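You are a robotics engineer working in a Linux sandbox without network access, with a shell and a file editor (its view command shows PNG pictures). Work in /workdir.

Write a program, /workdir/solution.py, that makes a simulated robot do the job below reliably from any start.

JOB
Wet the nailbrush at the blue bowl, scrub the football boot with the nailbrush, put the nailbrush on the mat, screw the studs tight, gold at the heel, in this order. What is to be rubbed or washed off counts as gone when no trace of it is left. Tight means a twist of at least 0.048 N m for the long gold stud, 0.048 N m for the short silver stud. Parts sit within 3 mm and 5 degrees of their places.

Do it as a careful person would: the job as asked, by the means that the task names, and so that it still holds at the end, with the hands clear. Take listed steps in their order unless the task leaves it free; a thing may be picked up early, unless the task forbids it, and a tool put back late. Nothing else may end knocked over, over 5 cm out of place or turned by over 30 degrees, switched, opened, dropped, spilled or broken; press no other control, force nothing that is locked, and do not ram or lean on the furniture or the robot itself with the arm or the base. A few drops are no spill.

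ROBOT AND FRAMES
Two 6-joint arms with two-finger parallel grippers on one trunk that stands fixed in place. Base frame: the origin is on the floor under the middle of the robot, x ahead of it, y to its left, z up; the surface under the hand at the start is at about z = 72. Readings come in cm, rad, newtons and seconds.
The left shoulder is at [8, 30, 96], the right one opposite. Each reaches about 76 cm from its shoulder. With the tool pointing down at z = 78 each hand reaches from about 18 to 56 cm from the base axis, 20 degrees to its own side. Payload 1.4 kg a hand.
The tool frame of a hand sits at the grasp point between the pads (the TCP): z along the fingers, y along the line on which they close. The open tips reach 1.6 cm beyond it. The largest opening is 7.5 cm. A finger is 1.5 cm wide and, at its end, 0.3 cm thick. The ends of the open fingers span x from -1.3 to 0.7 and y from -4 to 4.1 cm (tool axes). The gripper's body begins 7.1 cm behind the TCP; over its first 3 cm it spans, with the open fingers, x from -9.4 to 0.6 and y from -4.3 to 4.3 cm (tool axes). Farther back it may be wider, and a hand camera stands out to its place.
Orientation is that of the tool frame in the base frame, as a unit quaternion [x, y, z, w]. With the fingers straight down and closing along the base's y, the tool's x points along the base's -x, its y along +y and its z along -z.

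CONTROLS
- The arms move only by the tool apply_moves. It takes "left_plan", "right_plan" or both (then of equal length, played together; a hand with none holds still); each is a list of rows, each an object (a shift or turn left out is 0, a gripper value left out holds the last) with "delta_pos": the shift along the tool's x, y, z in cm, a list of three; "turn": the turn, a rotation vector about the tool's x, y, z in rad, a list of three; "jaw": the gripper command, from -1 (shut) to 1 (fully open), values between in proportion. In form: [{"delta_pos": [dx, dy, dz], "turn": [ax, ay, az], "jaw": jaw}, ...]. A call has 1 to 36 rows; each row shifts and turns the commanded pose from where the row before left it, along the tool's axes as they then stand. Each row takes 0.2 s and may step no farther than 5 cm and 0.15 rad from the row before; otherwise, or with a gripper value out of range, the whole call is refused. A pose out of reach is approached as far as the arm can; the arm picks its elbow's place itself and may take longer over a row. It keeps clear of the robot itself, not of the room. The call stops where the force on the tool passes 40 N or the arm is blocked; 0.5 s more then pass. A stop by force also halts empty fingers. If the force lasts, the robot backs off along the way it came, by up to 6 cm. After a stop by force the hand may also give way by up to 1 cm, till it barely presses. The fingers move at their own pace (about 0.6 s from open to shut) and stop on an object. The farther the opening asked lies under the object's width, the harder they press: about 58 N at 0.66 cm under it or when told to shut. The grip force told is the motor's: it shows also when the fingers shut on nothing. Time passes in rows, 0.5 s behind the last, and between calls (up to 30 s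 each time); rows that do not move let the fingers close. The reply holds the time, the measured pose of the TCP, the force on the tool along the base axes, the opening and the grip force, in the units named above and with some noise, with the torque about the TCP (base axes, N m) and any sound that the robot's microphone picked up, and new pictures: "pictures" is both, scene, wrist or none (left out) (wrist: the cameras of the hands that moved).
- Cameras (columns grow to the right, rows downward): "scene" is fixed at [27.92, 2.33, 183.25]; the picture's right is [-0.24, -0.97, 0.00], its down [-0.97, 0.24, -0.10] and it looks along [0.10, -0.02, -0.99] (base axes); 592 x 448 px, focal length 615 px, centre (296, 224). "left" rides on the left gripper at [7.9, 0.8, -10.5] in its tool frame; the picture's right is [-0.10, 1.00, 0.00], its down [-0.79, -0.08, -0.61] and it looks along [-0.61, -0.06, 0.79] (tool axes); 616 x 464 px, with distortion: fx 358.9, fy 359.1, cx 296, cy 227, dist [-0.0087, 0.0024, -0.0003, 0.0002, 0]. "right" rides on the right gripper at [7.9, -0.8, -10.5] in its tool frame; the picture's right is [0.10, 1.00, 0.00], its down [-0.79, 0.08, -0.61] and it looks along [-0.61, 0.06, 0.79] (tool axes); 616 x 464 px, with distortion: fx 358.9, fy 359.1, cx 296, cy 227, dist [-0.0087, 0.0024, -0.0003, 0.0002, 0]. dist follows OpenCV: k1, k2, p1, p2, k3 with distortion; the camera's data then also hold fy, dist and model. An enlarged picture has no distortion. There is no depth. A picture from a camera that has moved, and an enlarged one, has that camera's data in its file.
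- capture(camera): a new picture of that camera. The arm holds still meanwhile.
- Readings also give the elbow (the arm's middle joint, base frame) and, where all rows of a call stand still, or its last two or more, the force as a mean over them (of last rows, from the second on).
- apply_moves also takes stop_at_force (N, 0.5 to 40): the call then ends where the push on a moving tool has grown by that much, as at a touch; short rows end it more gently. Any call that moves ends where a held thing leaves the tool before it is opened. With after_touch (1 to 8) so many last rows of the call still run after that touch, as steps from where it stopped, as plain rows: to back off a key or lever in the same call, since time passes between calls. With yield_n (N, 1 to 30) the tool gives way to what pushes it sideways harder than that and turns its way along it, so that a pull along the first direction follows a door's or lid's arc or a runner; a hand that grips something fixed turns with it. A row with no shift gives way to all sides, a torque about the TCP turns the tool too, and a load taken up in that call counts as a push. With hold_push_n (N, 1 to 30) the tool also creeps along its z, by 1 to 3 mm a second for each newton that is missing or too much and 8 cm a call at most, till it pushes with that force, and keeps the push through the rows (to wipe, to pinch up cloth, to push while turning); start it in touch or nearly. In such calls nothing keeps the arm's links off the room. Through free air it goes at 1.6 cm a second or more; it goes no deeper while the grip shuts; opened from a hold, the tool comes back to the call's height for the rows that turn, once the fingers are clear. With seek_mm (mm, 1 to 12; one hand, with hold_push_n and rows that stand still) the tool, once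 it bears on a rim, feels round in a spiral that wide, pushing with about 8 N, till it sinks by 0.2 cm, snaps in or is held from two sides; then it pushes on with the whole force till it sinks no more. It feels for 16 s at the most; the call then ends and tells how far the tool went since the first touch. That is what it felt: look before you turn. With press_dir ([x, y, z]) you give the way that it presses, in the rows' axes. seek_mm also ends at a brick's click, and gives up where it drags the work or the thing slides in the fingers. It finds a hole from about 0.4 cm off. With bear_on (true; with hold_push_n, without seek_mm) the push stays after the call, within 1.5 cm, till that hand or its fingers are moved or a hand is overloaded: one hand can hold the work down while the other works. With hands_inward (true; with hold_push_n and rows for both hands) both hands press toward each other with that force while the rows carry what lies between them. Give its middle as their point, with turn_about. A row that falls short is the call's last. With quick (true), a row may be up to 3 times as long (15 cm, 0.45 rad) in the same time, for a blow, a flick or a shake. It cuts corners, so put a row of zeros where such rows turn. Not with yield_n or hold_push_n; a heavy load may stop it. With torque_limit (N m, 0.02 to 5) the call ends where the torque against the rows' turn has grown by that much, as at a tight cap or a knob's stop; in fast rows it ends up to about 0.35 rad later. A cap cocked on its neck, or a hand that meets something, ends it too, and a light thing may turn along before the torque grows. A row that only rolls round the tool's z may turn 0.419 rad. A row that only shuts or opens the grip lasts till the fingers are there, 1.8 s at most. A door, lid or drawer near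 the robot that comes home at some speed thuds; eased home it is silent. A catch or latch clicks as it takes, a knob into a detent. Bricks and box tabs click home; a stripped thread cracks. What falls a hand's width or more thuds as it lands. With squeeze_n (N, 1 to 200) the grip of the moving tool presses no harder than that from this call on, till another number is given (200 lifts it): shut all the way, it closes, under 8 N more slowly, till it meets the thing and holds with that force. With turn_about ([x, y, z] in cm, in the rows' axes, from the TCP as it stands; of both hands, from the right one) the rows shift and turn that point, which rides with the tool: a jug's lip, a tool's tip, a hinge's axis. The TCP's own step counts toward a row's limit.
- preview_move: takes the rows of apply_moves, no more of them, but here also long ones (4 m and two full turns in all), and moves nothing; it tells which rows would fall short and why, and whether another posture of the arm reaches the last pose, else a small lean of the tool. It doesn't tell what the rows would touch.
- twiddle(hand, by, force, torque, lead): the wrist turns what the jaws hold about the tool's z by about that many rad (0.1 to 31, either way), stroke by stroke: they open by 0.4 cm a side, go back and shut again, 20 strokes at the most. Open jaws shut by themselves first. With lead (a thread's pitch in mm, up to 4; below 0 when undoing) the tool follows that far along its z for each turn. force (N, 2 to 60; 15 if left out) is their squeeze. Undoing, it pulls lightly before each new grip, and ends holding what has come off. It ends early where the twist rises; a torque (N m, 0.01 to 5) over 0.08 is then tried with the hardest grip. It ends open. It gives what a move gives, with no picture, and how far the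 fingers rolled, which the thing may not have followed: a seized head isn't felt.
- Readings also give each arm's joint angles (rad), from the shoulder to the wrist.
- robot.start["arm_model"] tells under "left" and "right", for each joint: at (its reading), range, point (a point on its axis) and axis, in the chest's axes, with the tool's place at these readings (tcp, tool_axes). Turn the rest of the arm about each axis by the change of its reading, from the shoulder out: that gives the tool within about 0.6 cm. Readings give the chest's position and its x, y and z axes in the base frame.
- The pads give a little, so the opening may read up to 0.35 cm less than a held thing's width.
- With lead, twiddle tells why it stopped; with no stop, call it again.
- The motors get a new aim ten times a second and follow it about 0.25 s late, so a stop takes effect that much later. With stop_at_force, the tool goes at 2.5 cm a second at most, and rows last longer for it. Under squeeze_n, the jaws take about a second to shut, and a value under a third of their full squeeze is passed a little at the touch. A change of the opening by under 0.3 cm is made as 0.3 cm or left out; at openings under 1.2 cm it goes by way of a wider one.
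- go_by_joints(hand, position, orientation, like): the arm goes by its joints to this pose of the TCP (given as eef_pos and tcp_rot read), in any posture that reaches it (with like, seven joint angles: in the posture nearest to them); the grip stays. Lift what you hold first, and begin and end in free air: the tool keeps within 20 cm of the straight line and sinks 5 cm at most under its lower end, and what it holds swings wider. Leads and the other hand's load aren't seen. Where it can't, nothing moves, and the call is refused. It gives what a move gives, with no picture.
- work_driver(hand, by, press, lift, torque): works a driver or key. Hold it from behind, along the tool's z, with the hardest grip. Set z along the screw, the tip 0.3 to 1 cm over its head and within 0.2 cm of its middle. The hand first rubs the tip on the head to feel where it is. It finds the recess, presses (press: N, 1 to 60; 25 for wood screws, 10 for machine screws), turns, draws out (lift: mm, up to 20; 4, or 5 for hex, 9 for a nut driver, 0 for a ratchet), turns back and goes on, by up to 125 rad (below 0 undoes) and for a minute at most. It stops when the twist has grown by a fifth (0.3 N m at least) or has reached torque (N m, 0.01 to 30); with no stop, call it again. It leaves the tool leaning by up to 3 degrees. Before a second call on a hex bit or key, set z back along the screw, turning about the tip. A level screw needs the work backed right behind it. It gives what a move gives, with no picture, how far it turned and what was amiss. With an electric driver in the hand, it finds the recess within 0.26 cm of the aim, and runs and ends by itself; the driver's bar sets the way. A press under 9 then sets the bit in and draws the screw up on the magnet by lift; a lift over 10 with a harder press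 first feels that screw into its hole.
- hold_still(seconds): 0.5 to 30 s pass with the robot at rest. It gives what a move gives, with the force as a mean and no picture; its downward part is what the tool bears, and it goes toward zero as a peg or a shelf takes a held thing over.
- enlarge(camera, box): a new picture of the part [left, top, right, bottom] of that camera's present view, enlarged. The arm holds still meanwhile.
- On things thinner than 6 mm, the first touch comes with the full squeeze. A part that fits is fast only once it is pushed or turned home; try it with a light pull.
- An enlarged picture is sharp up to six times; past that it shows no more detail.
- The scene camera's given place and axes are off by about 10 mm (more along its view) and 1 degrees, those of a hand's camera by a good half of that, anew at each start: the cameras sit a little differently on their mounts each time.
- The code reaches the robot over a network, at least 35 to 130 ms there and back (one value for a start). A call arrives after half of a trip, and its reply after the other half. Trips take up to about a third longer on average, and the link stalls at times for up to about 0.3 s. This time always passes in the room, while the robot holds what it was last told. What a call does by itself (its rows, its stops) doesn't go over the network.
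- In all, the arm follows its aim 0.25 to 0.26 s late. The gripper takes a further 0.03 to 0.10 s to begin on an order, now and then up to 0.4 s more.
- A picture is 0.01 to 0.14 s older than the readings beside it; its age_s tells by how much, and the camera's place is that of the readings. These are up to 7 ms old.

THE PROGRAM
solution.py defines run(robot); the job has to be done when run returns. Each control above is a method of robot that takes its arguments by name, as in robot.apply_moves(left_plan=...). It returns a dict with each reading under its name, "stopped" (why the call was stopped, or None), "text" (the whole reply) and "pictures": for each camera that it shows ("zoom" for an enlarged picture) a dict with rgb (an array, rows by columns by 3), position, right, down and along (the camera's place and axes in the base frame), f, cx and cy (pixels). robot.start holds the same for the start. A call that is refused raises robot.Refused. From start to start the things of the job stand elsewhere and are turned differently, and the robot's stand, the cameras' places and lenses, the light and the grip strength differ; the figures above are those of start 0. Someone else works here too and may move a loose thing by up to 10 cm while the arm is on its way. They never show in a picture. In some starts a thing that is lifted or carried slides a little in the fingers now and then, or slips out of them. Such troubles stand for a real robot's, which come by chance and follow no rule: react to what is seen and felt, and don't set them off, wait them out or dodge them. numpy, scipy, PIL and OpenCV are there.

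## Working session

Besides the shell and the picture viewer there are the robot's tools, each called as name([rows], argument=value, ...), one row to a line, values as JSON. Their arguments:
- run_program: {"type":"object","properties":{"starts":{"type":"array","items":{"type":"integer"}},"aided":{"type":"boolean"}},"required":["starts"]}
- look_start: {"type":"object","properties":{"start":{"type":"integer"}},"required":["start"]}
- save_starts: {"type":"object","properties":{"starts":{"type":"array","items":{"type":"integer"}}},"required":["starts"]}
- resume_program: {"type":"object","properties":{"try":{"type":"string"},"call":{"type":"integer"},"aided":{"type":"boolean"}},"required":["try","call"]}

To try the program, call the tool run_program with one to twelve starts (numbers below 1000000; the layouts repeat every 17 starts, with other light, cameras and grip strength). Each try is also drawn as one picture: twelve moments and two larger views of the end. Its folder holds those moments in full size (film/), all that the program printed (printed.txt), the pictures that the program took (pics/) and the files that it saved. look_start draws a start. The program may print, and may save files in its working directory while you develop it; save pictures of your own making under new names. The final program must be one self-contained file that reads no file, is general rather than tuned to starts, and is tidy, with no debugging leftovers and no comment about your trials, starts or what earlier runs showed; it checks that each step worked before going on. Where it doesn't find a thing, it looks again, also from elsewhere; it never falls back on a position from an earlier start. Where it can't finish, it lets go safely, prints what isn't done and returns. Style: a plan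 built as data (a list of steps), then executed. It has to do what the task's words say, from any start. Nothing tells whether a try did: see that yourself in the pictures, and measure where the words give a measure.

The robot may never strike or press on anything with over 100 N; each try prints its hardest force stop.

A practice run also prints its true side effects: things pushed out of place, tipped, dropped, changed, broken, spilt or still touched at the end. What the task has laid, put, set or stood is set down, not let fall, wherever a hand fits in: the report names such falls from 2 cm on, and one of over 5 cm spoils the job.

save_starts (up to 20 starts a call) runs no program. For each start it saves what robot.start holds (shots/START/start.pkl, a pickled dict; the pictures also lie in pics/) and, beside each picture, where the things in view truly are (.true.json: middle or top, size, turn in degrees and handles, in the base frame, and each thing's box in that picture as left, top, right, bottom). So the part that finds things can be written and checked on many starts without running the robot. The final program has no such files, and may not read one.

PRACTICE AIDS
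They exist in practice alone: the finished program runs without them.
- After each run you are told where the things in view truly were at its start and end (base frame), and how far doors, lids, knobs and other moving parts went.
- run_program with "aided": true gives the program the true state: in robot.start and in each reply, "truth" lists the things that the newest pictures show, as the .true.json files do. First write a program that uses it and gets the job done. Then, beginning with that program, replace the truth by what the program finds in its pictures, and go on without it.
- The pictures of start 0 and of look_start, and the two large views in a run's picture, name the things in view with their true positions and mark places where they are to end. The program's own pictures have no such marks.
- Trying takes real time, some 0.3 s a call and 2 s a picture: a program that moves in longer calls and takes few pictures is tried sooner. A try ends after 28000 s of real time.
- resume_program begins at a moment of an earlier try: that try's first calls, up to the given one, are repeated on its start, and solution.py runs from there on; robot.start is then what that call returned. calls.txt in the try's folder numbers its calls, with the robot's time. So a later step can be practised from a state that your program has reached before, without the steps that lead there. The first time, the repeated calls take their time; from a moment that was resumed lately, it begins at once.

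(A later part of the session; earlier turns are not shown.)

run_program(starts=[17,19,3,5,23,24,26,27,28,30,12,33], aided=true)

```text
start 17: the program ran to its end; ended at 887 s after 345 calls; force stops 0; side effects: boot brush is still touched; picture: runs/021_start17/film.png
truly, at the start (base frame, cm): nailbrush middle [37.1, -24.2, 74.1], turned 94.0 degrees; blue bowl middle [54.9, -23.9, 74.5], turned -18.0 degrees; football boot middle [50.0, 9.0, 82.0], turned -90.0 degrees; mat top [36.5, -25.0, 72.3], turned -90.0 degrees; long gold stud middle [40.4, 15.7, 74.1], turned -122.0 degrees; long gold stud middle [28.1, 5.3, 72.8], turned 9.0 degrees; short silver stud middle [35.8, 26.9, 73.9], turned 66.0 degrees; short silver stud middle [37.5, 11.5, 74.3], turned -39.0 degrees; short silver stud middle [41.5, 4.5, 73.9], turned 89.0 degrees; short silver stud middle [42.5, -9.2, 73.9], turned 153.0 degrees; iron shoe last middle [50.0, 9.0, 79.0], turned -90.0 degrees; small green work board middle [45.0, 9.0, 72.9], turned -90.0 degrees; leaflet middle [80.9, 43.5, 85.3], turned -90.0 degrees
truly, at the end (base frame, cm): nailbrush middle [54.6, -23.9, 79.7], turned -172.0 degrees; blue bowl middle [54.9, -23.9, 74.5], turned -18.0 degrees; football boot middle [50.3, 7.9, 82.0], turned -92.0 degrees; mat top [36.5, -25.0, 72.3], turned -90.0 degrees; long gold stud middle [40.5, 14.9, 74.1], turned -122.0 degrees; long gold stud middle [28.1, 5.3, 72.8], turned 9.0 degrees; short silver stud middle [36.1, 25.5, 73.8], turned 63.0 degrees; short silver stud middle [37.6, 10.7, 74.3], turned -39.0 degrees; short silver stud middle [41.2, 3.2, 73.8], turned 97.0 degrees; short silver stud middle [42.4, -10.0, 73.9], turned 153.0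 degrees; iron shoe last middle [50.2, 7.9, 79.0], turned -92.0 degrees; leaflet middle [80.9, -1.5, 85.3], turned -90.0 degrees; small green work board middle [45.1, 8.1, 72.9], turned -91.0 degrees
gave up scrub

start 19: the program ran to its end; ended at 924 s after 377 calls; force stops 0; side effects: boot brush is still touched; picture: runs/021_start19/film.png
truly, at the start (base frame, cm): nailbrush middle [42.3, -8.2, 74.1], turned 34.0 degrees; blue bowl middle [71.9, -10.8, 74.5], turned 80.0 degrees; football boot middle [60.0, 24.0, 82.0], turned -90.0 degrees; mat top [46.5, -10.0, 72.3], turned -90.0 degrees; long gold stud middle [42.9, 33.0, 74.1], turned 57.0 degrees; long gold stud middle [51.4, 22.9, 74.1], turned -152.0 degrees; short silver stud middle [49.2, 42.2, 73.9], turned 137.0 degrees; short silver stud middle [44.8, 25.6, 73.9], turned -148.0 degrees; short silver stud middle [40.8, 18.9, 73.0], turned 118.0 degrees; short silver stud middle [49.6, 7.4, 73.9], turned 40.0 degrees; small green work board middle [55.0, 24.0, 72.9], turned -90.0 degrees; iron shoe last middle [60.0, 24.0, 79.0], turned -90.0 degrees
truly, at the end (base frame, cm): nailbrush middle [71.0, -11.1, 79.2], turned 16.0 degrees; blue bowl middle [71.8, -10.8, 74.5], turned 80.0 degrees; football boot middle [60.0, 24.0, 82.0], turned -90.0 degrees; mat top [46.5, -10.0, 72.3], turned -90.0 degrees; long gold stud middle [42.9, 33.0, 74.1], turned 57.0 degrees; long gold stud middle [51.4, 22.9, 74.1], turned -152.0 degrees; short silver stud middle [49.2, 42.2, 73.9], turned 137.0 degrees; short silver stud middle [44.8, 25.6, 73.9], turned -148.0 degrees; short silver stud middle [40.8, 18.9, 73.0], turned 118.0 degrees; short silver stud middle [49.6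, 7.4, 73.9], turned 40.0 degrees; leaflet middle [90.9, 13.5, 85.3], turned -90.0 degrees; iron shoe last middle [60.0, 24.0, 79.0], turned -90.0 degrees; small green work board middle [55.0, 24.0, 72.9], turned -90.0 degrees
gave up scrub

start 3: the program ran to its end; ended at 885 s after 353 calls; force stops 0; side effects: boot brush is still touched; picture: runs/021_start3/film.png
truly, at the start (base frame, cm): nailbrush middle [38.0, -23.5, 74.1], turned 91.0 degrees; blue bowl middle [58.7, -20.3, 74.5], turned -5.0 degrees; football boot middle [50.0, 14.0, 82.0], turned -90.0 degrees; mat top [36.5, -20.0, 72.3], turned -90.0 degrees; long gold stud middle [33.5, 24.5, 73.8], turned -76.0 degrees; long gold stud middle [40.5, 8.6, 74.1], turned -23.0 degrees; short silver stud middle [35.3, 30.7, 73.9], turned -113.0 degrees; short silver stud middle [39.5, 19.3, 73.9], turned 62.0 degrees; short silver stud middle [35.4, 2.2, 73.8], turned 48.0 degrees; short silver stud middle [48.4, -1.2, 73.9], turned -46.0 degrees; iron shoe last middle [50.0, 14.0, 79.0], turned -90.0 degrees; small green work board middle [45.0, 14.0, 72.9], turned -90.0 degrees
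truly, at the end (base frame, cm): nailbrush middle [58.0, -20.5, 79.3], turned -168.0 degrees; blue bowl middle [58.7, -20.3, 74.5], turned -5.0 degrees; football boot middle [50.0, 14.0, 82.0], turned -90.0 degrees; mat top [36.5, -20.0, 72.3], turned -90.0 degrees; long gold stud middle [33.5, 24.5, 73.8], turned -76.0 degrees; long gold stud middle [40.5, 8.6, 74.1], turned -23.0 degrees; short silver stud middle [35.3, 30.7, 73.9], turned -113.0 degrees; short silver stud middle [39.5, 19.3, 73.9], turned 62.0 degrees; short silver stud middle [35.4, 2.2, 73.8], turned 48.0 degrees; short silver stud middle [48.4, -1.2, 73.9], turned -46.0 degrees; leaflet middle [80.9, 3.5, 85.3], turned -90.0 degrees; iron shoe last middle [50.0, 14.0, 79.0], turned -90.0 degrees; small green work board middle [45.0, 14.0, 72.9], turned -90.0 degrees
gave up scrub

start 5: the program ran to its end; ended at 906 s after 355 calls; force stops 0; side effects: boot brush is still touched; picture: runs/021_start5/film.png
truly, at the start (base frame, cm): nailbrush middle [35.1, -18.9, 74.1], turned 28.0 degrees; blue bowl middle [51.5, -18.5, 74.5], turned 93.0 degrees; football boot middle [50.0, 14.0, 82.0], turned -90.0 degrees; mat top [36.5, -20.0, 72.3], turned -90.0 degrees; long gold stud middle [32.2, 24.1, 74.1], turned -54.0 degrees; long gold stud middle [39.8, 8.4, 74.1], turned 130.0 degrees; short silver stud middle [36.3, 29.4, 73.9], turned 139.0 degrees; short silver stud middle [40.3, 20.3, 73.7], turned 79.0 degrees; short silver stud middle [32.7, 6.8, 73.9], turned -57.0 degrees; short silver stud middle [41.9, 1.4, 73.9], turned -159.0 degrees; iron shoe last middle [50.0, 14.0, 79.0], turned -90.0 degrees; small green work board middle [45.0, 14.0, 72.9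], turned -90.0 degrees; leaflet middle [80.9, 48.5, 85.3], turned -90.0 degrees
truly, at the end (base frame, cm): nailbrush middle [50.8, -18.6, 79.4], turned 15.0 degrees; blue bowl middle [51.5, -18.5, 74.5], turned 93.0 degrees; football boot middle [50.0, 14.0, 82.0], turned -90.0 degrees; mat top [36.5, -20.0, 72.3], turned -90.0 degrees; long gold stud middle [32.2, 24.1, 74.1], turned -54.0 degrees; long gold stud middle [39.8, 8.4, 74.1], turned 130.0 degrees; short silver stud middle [36.1, 29.4, 73.8], turned 140.0 degrees; short silver stud middle [40.3, 20.3, 73.7], turned 79.0 degrees; short silver stud middle [32.7, 6.8, 73.9], turned -57.0 degrees; short silver stud middle [41.9, 1.4, 73.9], turned -159.0 degrees; iron shoe last middle [50.0, 14.0, 79.0], turned -90.0 degrees; small green work board middle [45.0, 14.0, 72.9], turned -90.0 degrees; leaflet middle [80.9, 3.5, 85.3], turned -90.0 degrees
gave up scrub

start 23: the program ran to its end; ended at 892 s after 371 calls; force stops 0; side effects: boot brush is still touched; picture: runs/021_start23/film.png
truly, at the start (base frame, cm): nailbrush middle [46.8, -19.3, 74.1], turned 119.0 degrees; blue bowl middle [62.5, -22.9, 74.5], turned -143.0 degrees; football boot middle [55.0, 14.0, 82.0], turned -90.0 degrees; mat top [41.5, -20.0, 72.3], turned -90.0 degrees; long gold stud middle [35.0, 19.6, 72.8], turned 99.0 degrees; long gold stud middle [39.0, 11.7, 74.1], turned 87.0 degrees; short silver stud middle [38.3, 27.0, 73.9], turned 23.0 degrees; short silver stud middle [42.5, 16.5, 74.3], turned -39.0 degrees; short silver stud middle [34.8, 6.8, 72.9], turned -121.0 degrees; short silver stud middle [41.4, -2.5, 73.9], turned -140.0 degrees; iron shoe last middle [55.0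, 14.0, 79.0], turned -90.0 degrees; small green work board middle [50.0, 14.0, 72.9], turned -90.0 degrees
truly, at the end (base frame, cm): nailbrush middle [61.5, -22.9, 79.5], turned 8.0 degrees; blue bowl middle [62.4, -22.9, 74.5], turned -143.0 degrees; football boot middle [55.1, 14.1, 82.0], turned -90.0 degrees; mat top [41.5, -20.0, 72.3], turned -90.0 degrees; long gold stud middle [35.0, 19.6, 72.8], turned 99.0 degrees; long gold stud middle [39.0, 11.7, 74.1], turned 87.0 degrees; short silver stud middle [38.3, 27.0, 73.9], turned 23.0 degrees; short silver stud middle [42.5, 16.5, 74.3], turned -39.0 degrees; short silver stud middle [34.8, 6.8, 72.9], turned -121.0 degrees; short silver stud middle [41.4, -2.5, 73.9], turned -140.0 degrees; leaflet middle [85.9, 3.5, 85.3], turned -90.0 degrees; iron shoe last middle [55.0, 14.1, 79.0], turned -90.0 degrees; small green work board middle [50.0, 14.1, 72.9], turned -90.0 degrees
gave up scrub

start 24: the program ran to its end; ended at 871 s after 354 calls; force stops 0; side effects: boot brush is still touched; picture: runs/021_start24/film.png
truly, at the start (base frame, cm): nailbrush middle [31.2, -10.4, 74.1], turned -70.0 degrees; blue bowl middle [51.6, -13.8, 74.5], turned 90.0 degrees; football boot middle [50.0, 19.0, 82.0], turned -90.0 degrees; mat top [36.5, -15.0, 72.3], turned -90.0 degrees; long gold stud middle [37.5, 26.5, 74.5], turned -90.0 degrees; long gold stud middle [33.4, 16.3, 74.1], turned -130.0 degrees; short silver stud middle [28.8, 34.4, 73.0], turned 55.0 degrees; short silver stud middle [40.0, 18.0, 73.9], turned 82.0 degrees; short silver stud middle [30.9, 10.9, 73.0], turned -142.0 degrees; short silver stud middle [36.2, -0.3, 73.9], turned 11.0 degrees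; iron shoe last middle [50.0, 19.0, 79.0], turned -90.0 degrees; small green work board middle [45.0, 19.0, 72.9], turned -90.0 degrees
truly, at the end (base frame, cm): nailbrush middle [51.0, -14.1, 79.5], turned -159.0 degrees; blue bowl middle [51.5, -13.8, 74.5], turned 90.0 degrees; football boot middle [50.2, 18.4, 82.0], turned -91.0 degrees; mat top [36.5, -15.0, 72.3], turned -90.0 degrees; long gold stud middle [37.6, 26.1, 74.5], turned -90.0 degrees; long gold stud middle [33.4, 16.0, 74.1], turned -130.0 degrees; short silver stud middle [28.8, 34.4, 73.0], turned 55.0 degrees; short silver stud middle [30.9, 10.9, 73.0], turned -142.0 degrees; short silver stud middle [36.2, -0.7, 73.9], turned 11.0 degrees; iron shoe last middle [50.2, 18.4, 79.0], turned -91.0 degrees; small green work board middle [45.1, 18.5, 72.9], turned -90.0 degrees; leaflet middle [80.9, 8.5, 85.3], turned -90.0 degrees
gave up scrub

start 26: the program ran to its end; ended at 188 s after 104 calls; force stops 0; side effects: boot brush is still touched; picture: runs/021_start26/film.png
truly, at the start (base frame, cm): nailbrush middle [49.9, -21.1, 74.1], turned -95.0 degrees; blue bowl middle [67.5, -19.1, 74.5], turned -146.0 degrees; football boot middle [60.0, 14.0, 82.0], turned -90.0 degrees; mat top [46.5, -20.0, 72.3], turned -90.0 degrees; long gold stud middle [43.1, 19.2, 74.1], turned 49.0 degrees; long gold stud middle [40.9, 11.9, 73.2], turned -125.0 degrees; short silver stud middle [42.2, 31.0, 73.9], turned 104.0 degrees; short silver stud middle [44.7, 14.3, 73.7], turned 96.0 degrees; short silver stud middle [52.0, 9.0, 73.9], turned 109.0 degrees; short silver stud middle [42.4, 1.5, 73.9], turned -145.0 degrees; small green work board middle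 [55.0, 14.0, 72.9], turned -90.0 degrees; iron shoe last middle [60.0, 14.0, 79.0], turned -90.0 degrees
truly, at the end (base frame, cm): nailbrush middle [59.4, 14.3, 89.0], turned 174.0 degrees; blue bowl middle [67.5, -19.1, 74.5], turned -146.0 degrees; football boot middle [60.0, 14.0, 82.0], turned -90.0 degrees; mat top [46.5, -20.0, 72.3], turned -90.0 degrees; long gold stud middle [43.1, 19.2, 74.1], turned 49.0 degrees; long gold stud middle [40.9, 11.9, 73.2], turned -125.0 degrees; short silver stud middle [42.2, 31.0, 73.9], turned 104.0 degrees; short silver stud middle [44.7, 14.3, 73.7], turned 96.0 degrees; short silver stud middle [42.4, 1.5, 73.9], turned -145.0 degrees; iron shoe last middle [60.0, 14.0, 79.0], turned -90.0 degrees; small green work board middle [55.0, 14.0, 72.9], turned -90.0 degrees; leaflet middle [90.9, 3.5, 85.3], turned -90.0 degrees
  results = [sum_labels(input * grids[dir].astype(float), labels, index) / normalizer
gave up scrub

start 27: the program ran to its end; ended at 892 s after 358 calls; force stops 0; side effects: boot brush is still touched; picture: runs/021_start27/film.png
truly, at the start (base frame, cm): nailbrush middle [44.0, -20.1, 74.1], turned -69.0 degrees; blue bowl middle [58.6, -23.8, 74.5], turned -49.0 degrees; football boot middle [60.0, 9.0, 82.0], turned -90.0 degrees; mat top [46.5, -25.0, 72.3], turned -90.0 degrees; long gold stud middle [39.4, 16.0, 72.8], turned -117.0 degrees; long gold stud middle [51.6, 4.3, 74.1], turned -42.0 degrees; short silver stud middle [37.4, 30.5, 72.8], turned 27.0 degrees; short silver stud middle [51.7, 11.3, 73.9], turned 140.0 degrees; short silver stud middle [42.9, 1.0, 73.9], turned -115.0 degrees; short silver stud middle [48.3, -7.5, 73.9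], turned 60.0 degrees; small green work board middle [55.0, 9.0, 72.9], turned -90.0 degrees; iron shoe last middle [60.0, 9.0, 79.0], turned -90.0 degrees
truly, at the end (base frame, cm): nailbrush middle [58.0, -23.8, 79.3], turned -174.0 degrees; blue bowl middle [58.5, -23.8, 74.5], turned -49.0 degrees; football boot middle [60.0, 9.1, 82.0], turned -90.0 degrees; mat top [46.5, -25.0, 72.3], turned -90.0 degrees; long gold stud middle [39.4, 16.0, 72.8], turned -117.0 degrees; long gold stud middle [51.6, 4.3, 74.1], turned -42.0 degrees; short silver stud middle [37.4, 30.5, 72.8], turned 27.0 degrees; small green work board middle [55.0, 9.1, 72.9], turned -90.0 degrees; iron shoe last middle [60.0, 9.1, 79.0], turned -90.0 degrees; leaflet middle [90.9, -1.5, 85.3], turned -90.0 degrees
gave up scrub

start 28: the program ran to its end; ended at 921 s after 355 calls; force stops 0; side effects: boot brush is still touched; picture: runs/021_start28/film.png
truly, at the start (base frame, cm): nailbrush middle [34.8, -30.1, 74.1], turned 14.0 degrees; blue bowl middle [51.3, -22.0, 74.5], turned 88.0 degrees; football boot middle [50.0, 9.0, 82.0], turned -90.0 degrees; mat top [36.5, -25.0, 72.3], turned -90.0 degrees; long gold stud middle [29.7, 18.5, 72.9], turned 67.0 degrees; long gold stud middle [33.2, 4.1, 74.1], turned -130.0 degrees; short silver stud middle [40.9, 21.5, 73.9], turned -79.0 degrees; short silver stud middle [39.7, 11.8, 73.8], turned 56.0 degrees; short silver stud middle [37.3, -10.4, 73.9], turned 137.0 degrees; iron shoe last middle [50.0, 9.0, 79.0], turned -90.0 degrees; small green work board middle [45.0, 9.0, 72.9], turned -90.0 degrees; leaflet middle [80.9, 43.5, 85.3], turned -90.0 degrees
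truly, at the end (base frame, cm): nailbrush middle [50.6, -22.3, 79.7], turned 11.0 degrees; blue bowl middle [51.2, -22.0, 74.5], turned 88.0 degrees; football boot middle [50.0, 9.0, 82.0], turned -90.0 degrees; mat top [36.5, -25.0, 72.3], turned -90.0 degrees; long gold stud middle [29.7, 18.5, 72.9], turned 67.0 degrees; long gold stud middle [33.2, 4.1, 74.1], turned -130.0 degrees; short silver stud middle [40.9, 21.5, 73.9], turned -79.0 degrees; short silver stud middle [39.7, 11.8, 73.8], turned 56.0 degrees; short silver stud middle [37.3, -10.4, 73.9], turned 137.0 degrees; iron shoe last middle [50.0, 9.0, 79.0], turned -90.0 degrees; small green work board middle [45.0, 9.0, 72.9], turned -90.0 degrees; leaflet middle [80.9, -1.5, 85.3], turned -90.0 degrees
gave up scrub

start 30: the program ran to its end; ended at 443 s after 194 calls; force stops 0; side effects: boot brush is still touched; picture: runs/021_start30/film.png
truly, at the start (base frame, cm): nailbrush middle [49.6, -16.2, 74.1], turned 115.0 degrees; blue bowl middle [68.0, -17.5, 74.5], turned 27.0 degrees; football boot middle [60.0, 19.0, 82.0], turned -90.0 degrees; mat top [46.5, -15.0, 72.3], turned -90.0 degrees; long gold stud middle [39.4, 30.0, 72.8], turned -42.0 degrees; long gold stud middle [44.1, 19.9, 74.1], turned 154.0 degrees; short silver stud middle [54.6, 37.9, 73.9], turned -127.0 degrees; short silver stud middle [40.7, 24.3, 73.0], turned 68.0 degrees; short silver stud middle [51.6, 14.4, 73.9], turned 113.0 degrees; short silver stud middle [43.1, 5.0, 73.9], turned 136.0 degrees; small green work board middle [55.0, 19.0, 72.9], turned -90.0 degrees; iron shoe last middle [60.0, 19.0, 79.0], turned -90.0 degrees
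truly, at the end (base frame, cm): nailbrush middle [59.2, 19.4, 89.3], turned -1.0 degrees; blue bowl middle [68.0, -17.5, 74.5], turned 27.0 degrees; football boot middle [60.1, 18.8, 82.0], turned -90.0 degrees; mat top [46.5, -15.0, 72.3], turned -90.0 degrees; long gold stud middle [39.4, 30.0, 72.8], turned -42.0 degrees; long gold stud middle [44.1, 19.8, 74.1], turned 154.0 degrees; short silver stud middle [54.6, 37.8, 73.9], turned -127.0 degrees; short silver stud middle [40.7, 24.3, 73.0], turned 68.0 degrees; iron shoe last middle [60.0, 18.8, 79.0], turned -90.0 degrees; small green work board middle [55.0, 18.8, 72.9], turned -90.0 degrees; leaflet middle [90.9, 8.5, 85.3], turned -90.0 degrees
gave up scrub

start 12: the program ran to its end; ended at 884 s after 354 calls; force stops 0; side effects: boot brush is still touched; picture: runs/021_start12/film.png
truly, at the start (base frame, cm): nailbrush middle [40.7, -17.7, 74.1], turned -82.0 degrees; blue bowl middle [55.0, -13.6, 74.5], turned -66.0 degrees; football boot middle [55.0, 19.0, 82.0], turned -90.0 degrees; mat top [41.5, -15.0, 72.3], turned -90.0 degrees; long gold stud middle [45.0, 34.3, 74.1], turned -12.0 degrees; long gold stud middle [45.7, 17.1, 74.1], turned 75.0 degrees; short silver stud middle [44.5, 40.1, 73.9], turned -133.0 degrees; short silver stud middle [37.4, 24.9, 73.9], turned -94.0 degrees; short silver stud middle [33.7, 15.8, 73.0], turned -149.0 degrees; short silver stud middle [37.3, 5.5, 73.9], turned 50.0 degrees; small green work board middle [50.0, 19.0, 72.9], turned -90.0 degrees; iron shoe last middle [55.0, 19.0, 79.0], turned -90.0 degrees
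truly, at the end (base frame, cm): nailbrush middle [54.1, -13.8, 79.4], turned -161.0 degrees; blue bowl middle [55.0, -13.6, 74.5], turned -67.0 degrees; football boot middle [55.0, 19.0, 82.0], turned -90.0 degrees; mat top [41.5, -15.0, 72.3], turned -90.0 degrees; long gold stud middle [45.0, 34.3, 74.1], turned -12.0 degrees; short silver stud middle [44.5, 40.1, 73.9], turned -133.0 degrees; short silver stud middle [37.4, 24.9, 73.9], turned -94.0 degrees; short silver stud middle [33.7, 15.8, 73.0], turned -149.0 degrees; short silver stud middle [37.3, 5.5, 73.9], turned 50.0 degrees; small green work board middle [50.0, 19.0, 72.9], turned -90.0 degrees; iron shoe last middle [55.0, 19.0, 79.0], turned -90.0 degrees; leaflet middle [85.9, 8.5, 85.3], turned -90.0 degrees
gave up scrub

start 33: the program ran to its end; ended at 870 s after 350 calls; force stops 0; side effects: boot brush is still touched; picture: runs/021_start33/film.png
truly, at the start (base frame, cm): nailbrush middle [32.6, -16.1, 74.1], turned -132.0 degrees; blue bowl middle [56.5, -16.1, 74.5], turned -14.0 degrees; football boot middle [50.0, 19.0, 82.0], turned -90.0 degrees; mat top [36.5, -15.0, 72.3], turned -90.0 degrees; long gold stud middle [37.5, 26.5, 74.5], turned -90.0 degrees; long gold stud middle [41.2, 18.3, 73.8], turned -117.0 degrees; short silver stud middle [30.5, 29.2, 73.0], turned -74.0 degrees; short silver stud middle [32.1, 21.7, 73.9], turned 23.0 degrees; short silver stud middle [34.6, 15.2, 73.9], turned 133.0 degrees; short silver stud middle [40.1, 7.1, 73.9], turned -108.0 degrees; iron shoe last middle [50.0, 19.0, 79.0], turned -90.0 degrees; small green work board middle [45.0, 19.0, 72.9], turned -90.0 degrees
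truly, at the end (base frame, cm): nailbrush middle [55.6, -16.4, 79.5], turned 15.0 degrees; blue bowl middle [56.4, -16.1, 74.5], turned -14.0 degrees; football boot middle [50.2, 18.0, 82.0], turned -91.0 degrees; mat top [36.5, -15.0, 72.3], turned -90.0 degrees; long gold stud middle [37.6, 25.8, 74.5], turned -90.0 degrees; long gold stud middle [41.2, 17.6, 73.8], turned -117.0 degrees; short silver stud middle [30.5, 29.2, 73.0], turned -74.0 degrees; short silver stud middle [32.2, 21.1, 73.9], turned 23.0 degrees; short silver stud middle [34.6, 14.6, 73.9], turned 133.0 degrees; short silver stud middle [40.1, 6.4, 73.9], turned -109.0 degrees; leaflet middle [80.9, 8.5, 85.3], turned -90.0 degrees; iron shoe last middle [50.1, 18.0, 79.0], turned -91.0 degrees; small green work board middle [45.1, 18.2, 72.9], turned -90.0 degrees
gave up scrub
```

```bash
cd /workdir; ls; ls src; wc -l src/*.py
```

```text
bak
layouts.pkl
pics
runs
sheet.py
shots
solution.py
src
start0
v
__pycache__
dev.py
ed.py
exp.py
kin0.py
lib0.py
off.py
p1_core.py
p2_arm.py
p3_boot.py
p4_stud.py
p5_space.py
p6_things.py
p7_wash.py
p8_fit.py
    9 src/dev.py
    5 src/ed.py
  152 src/exp.py
   38 src/kin0.py
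   33 src/lib0.py
   44 src/off.py
  226 src/p1_core.py
  280 src/p2_arm.py
  126 src/p3_boot.py
  260 src/p4_stud.py
  172 src/p5_space.py
  103 src/p6_things.py
  431 src/p7_wash.py
   56 src/p8_fit.py
 1935 total
```

```bash
cd /workdir; for d in runs/021_start*; do echo $d; grep -E "MUD|TROUBLE" $d/log.txt | cut -c1-150 | head -14; done
```

```text
runs/021_start12
MUD 4.4 truth [55.0, 19.0, 82.0] y-90.0 t0
MUD 4.4 truth [55.0, 19.0, 82.0] y-90.0 t0
MUD 4.4 truth [55.0, 19.0, 82.0] y-90.0 t0
MUD 4.4 truth [55.0, 19.0, 82.0] y-90.0 t0
MUD 4.4 truth [55.0, 19.0, 82.0] y-90.0 t0
TROUBLE scrub some mud is left ['scrub']
MUD 4.4 truth [55.0, 19.0, 82.0] y-90.0 t0
MUD 4.4 truth [55.0, 19.0, 82.0] y-90.0 t0
MUD 4.4 truth [55.0, 19.0, 82.0] y-90.0 t0
MUD 4.4 truth [55.0, 19.0, 82.0] y-90.0 t0
MUD 4.4 truth [55.0, 19.0, 82.0] y-90.0 t0
TROUBLE scrub some mud is left ['scrub']
runs/021_start17
MUD 4.4 truth [50.0, 9.0, 82.0] y-90.0 t0
MUD 4.4 truth [50.0, 9.0, 82.0] y-90.0 t0
MUD 4.4 truth [50.0, 9.0, 82.0] y-90.0 t0
MUD 4.4 truth [50.0, 9.0, 82.0] y-90.0 t0
MUD 4.4 truth [50.1, 8.8, 82.0] y-90.0 t0
TROUBLE scrub some mud is left ['scrub']
MUD 4.4 truth [50.1, 8.5, 82.0] y-91.0 t0
MUD 4.4 truth [50.1, 8.5, 82.0] y-91.0 t0
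MUD 6.7 truth [50.2, 7.9, 82.0] y-92.0 t0
MUD 5.8 truth [50.2, 7.9, 82.0] y-92.0 t0
MUD 10.1 truth [50.2, 7.9, 82.0] y-92.0 t0
TROUBLE scrub some mud is left ['scrub']
runs/021_start19
MUD 11.3 truth [60.0, 24.0, 82.0] y-90.0 t0
MUD 4.4 truth [60.0, 24.0, 82.0] y-90.0 t0
MUD 4.4 truth [60.0, 24.0, 82.0] y-90.0 t0
MUD 4.4 truth [60.0, 24.0, 82.0] y-90.0 t0
MUD 4.4 truth [60.0, 24.0, 82.0] y-90.0 t0
TROUBLE scrub some mud is left ['scrub']
MUD 4.4 truth [60.0, 24.0, 82.0] y-90.0 t0
MUD 4.4 truth [60.0, 24.0, 82.0] y-90.0 t0
MUD 4.4 truth [60.0, 24.0, 82.0] y-90.0 t0
MUD 4.4 truth [60.0, 24.0, 82.0] y-90.0 t0
MUD 4.4 truth [60.0, 24.0, 82.0] y-90.0 t0
TROUBLE scrub some mud is left ['scrub']
runs/021_start23
TROUBLE calibrate the left hand could not make out the boot's sockets ['calibrate']
MUD 4.4 truth [55.0, 14.0, 82.0] y-90.0 t0
MUD 4.4 truth [55.0, 14.0, 82.0] y-90.0 t0
MUD 4.4 truth [55.1, 14.1, 82.0] y-90.0 t0
MUD 4.4 truth [55.1, 14.1, 82.0] y-90.0 t0
MUD 4.4 truth [55.0, 14.1, 82.0] y-90.0 t0
TROUBLE scrub some mud is left ['scrub']
MUD 4.4 truth [55.1, 14.1, 82.0] y-90.0 t0
MUD 4.4 truth [55.1, 14.1, 82.0] y-90.0 t0
MUD 4.4 truth [55.1, 14.1, 82.0] y-90.0 t0
MUD 4.4 truth [55.1, 14.1, 82.0] y-90.0 t0
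MUD 4.4 truth [55.0, 14.1, 82.0] y-90.0 t0
TROUBLE scrub some mud is left ['scrub']
runs/021_start24
MUD 10.4 truth [50.0, 19.0, 82.0] y-90.0 t0
MUD 4.5 truth [50.1, 18.8, 82.0] y-90.0 t0
MUD 4.4 truth [50.1, 18.8, 82.0] y-90.0 t0
MUD 4.4 truth [50.1, 18.8, 82.0] y-90.0 t0
MUD 4.4 truth [50.1, 18.7, 82.0] y-91.0 t0
TROUBLE scrub some mud is left ['scrub']
MUD 4.5 truth [50.1, 18.7, 82.0] y-91.0 t0
MUD 4.6 truth [50.2, 18.6, 82.0] y-91.0 t0
MUD 5.6 truth [50.2, 18.4, 82.0] y-91.0 t0
MUD 4.8 truth [50.2, 18.4, 82.0] y-91.0 t0
MUD 5.1 truth [50.2, 18.4, 82.0] y-91.0 t0
TROUBLE scrub some mud is left ['scrub']
runs/021_start26
MUD 4.4 truth [60.0, 14.0, 82.0] y-90.0 t0
TROUBLE scrub the left arm cannot reach there ['scrub', 'scrub_round', 'push', 'aims']
TROUBLE scrub there is no place to pass the brush on ['scrub', 'hold_brush']
runs/021_start27
MUD 5.3 truth [60.0, 9.0, 82.0] y-90.0 t0
MUD 4.4 truth [60.0, 9.0, 82.0] y-90.0 t0
MUD 4.4 truth [60.0, 9.0, 82.0] y-90.0 t0
MUD 4.4 truth [60.0, 9.0, 82.0] y-90.0 t0
MUD 4.4 truth [60.0, 9.1, 82.0] y-90.0 t0
TROUBLE scrub some mud is left ['scrub']
MUD 4.4 truth [60.0, 9.1, 82.0] y-90.0 t0
MUD 4.4 truth [60.0, 9.1, 82.0] y-90.0 t0
MUD 4.4 truth [60.0, 9.1, 82.0] y-90.0 t0
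MUD 4.4 truth [60.0, 9.1, 82.0] y-90.0 t0
MUD 4.4 truth [60.0, 9.1, 82.0] y-90.0 t0
TROUBLE scrub some mud is left ['scrub']
runs/021_start28
MUD 4.4 truth [50.0, 9.0, 82.0] y-90.0 t0
MUD 4.4 truth [50.0, 9.0, 82.0] y-90.0 t0
MUD 4.4 truth [50.0, 9.0, 82.0] y-90.0 t0
MUD 4.4 truth [50.0, 9.0, 82.0] y-90.0 t0
MUD 4.4 truth [50.0, 9.0, 82.0] y-90.0 t0
TROUBLE scrub some mud is left ['scrub']
MUD 4.4 truth [50.0, 9.0, 82.0] y-90.0 t0
MUD 4.4 truth [50.0, 9.0, 82.0] y-90.0 t0
MUD 4.4 truth [50.0, 9.0, 82.0] y-90.0 t0
MUD 4.4 truth [50.0, 9.0, 82.0] y-90.0 t0
MUD 4.4 truth [50.0, 9.0, 82.0] y-90.0 t0
TROUBLE scrub some mud is left ['scrub']
runs/021_start3
MUD 4.5 truth [50.0, 14.0, 82.0] y-90.0 t0
MUD 5.2 truth [50.0, 14.0, 82.0] y-90.0 t0
MUD 4.4 truth [50.0, 14.0, 82.0] y-90.0 t0
MUD 4.5 truth [50.0, 14.0, 82.0] y-90.0 t0
MUD 4.4 truth [50.0, 14.0, 82.0] y-90.0 t0
TROUBLE scrub some mud is left ['scrub']
MUD 4.7 truth [50.0, 14.0, 82.0] y-90.0 t0
MUD 4.4 truth [50.0, 14.0, 82.0] y-90.0 t0
MUD 4.6 truth [50.0, 14.0, 82.0] y-90.0 t0
MUD 4.9 truth [50.0, 14.0, 82.0] y-90.0 t0
MUD 4.9 truth [50.0, 14.0, 82.0] y-90.0 t0
TROUBLE scrub some mud is left ['scrub']
runs/021_start30
MUD 4.4 truth [60.1, 18.8, 82.0] y-90.0 t0
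TROUBLE scrub the left arm cannot reach there ['scrub', 'scrub_round', 'travel']
MUD 4.4 truth [60.1, 18.8, 82.0] y-90.0 t0
MUD 4.4 truth [60.1, 18.8, 82.0] y-90.0 t0
MUD 4.4 truth [60.1, 18.8, 82.0] y-90.0 t0
MUD 4.4 truth [60.1, 18.8, 82.0] y-90.0 t0
TROUBLE scrub the left arm cannot reach there ['scrub', 'scrub_round', 'push', 'aims']
runs/021_start33
MUD 4.4 truth [50.0, 18.9, 82.0] y-90.0 t0
MUD 4.4 truth [50.0, 18.8, 82.0] y-90.0 t0
MUD 4.4 truth [50.0, 18.6, 82.0] y-90.0 t0
MUD 4.6 truth [50.1, 18.4, 82.0] y-90.0 t0
MUD 8.3 truth [50.1, 18.1, 82.0] y-91.0 t0
TROUBLE scrub some mud is left ['scrub']
MUD 8.0 truth [50.1, 18.1, 82.0] y-91.0 t0
MUD 9.0 truth [50.2, 18.0, 82.0] y-91.0 t0
MUD 10.1 truth [50.2, 18.0, 82.0] y-91.0 t0
MUD 7.7 truth [50.2, 18.0, 82.0] y-91.0 t0
MUD 8.8 truth [50.2, 18.0, 82.0] y-91.0 t0
TROUBLE scrub some mud is left ['scrub']
runs/021_start5
MUD 4.4 truth [50.0, 14.0, 82.0] y-90.0 t0
MUD 4.4 truth [50.0, 14.0, 82.0] y-90.0 t0
MUD 4.4 truth [50.0, 14.0, 82.0] y-90.0 t0
MUD 4.4 truth [50.0, 14.0, 82.0] y-90.0 t0
MUD 4.4 truth [50.0, 14.0, 82.0] y-90.0 t0
TROUBLE scrub some mud is left ['scrub']
MUD 5.6 truth [50.0, 14.0, 82.0] y-90.0 t0
MUD 4.5 truth [50.0, 14.0, 82.0] y-90.0 t0
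MUD 4.6 truth [50.0, 14.0, 82.0] y-90.0 t0
MUD 4.6 truth [50.0, 14.0, 82.0] y-90.0 t0
MUD 4.4 truth [50.0, 14.0, 82.0] y-90.0 t0
TROUBLE scrub some mud is left ['scrub']
```

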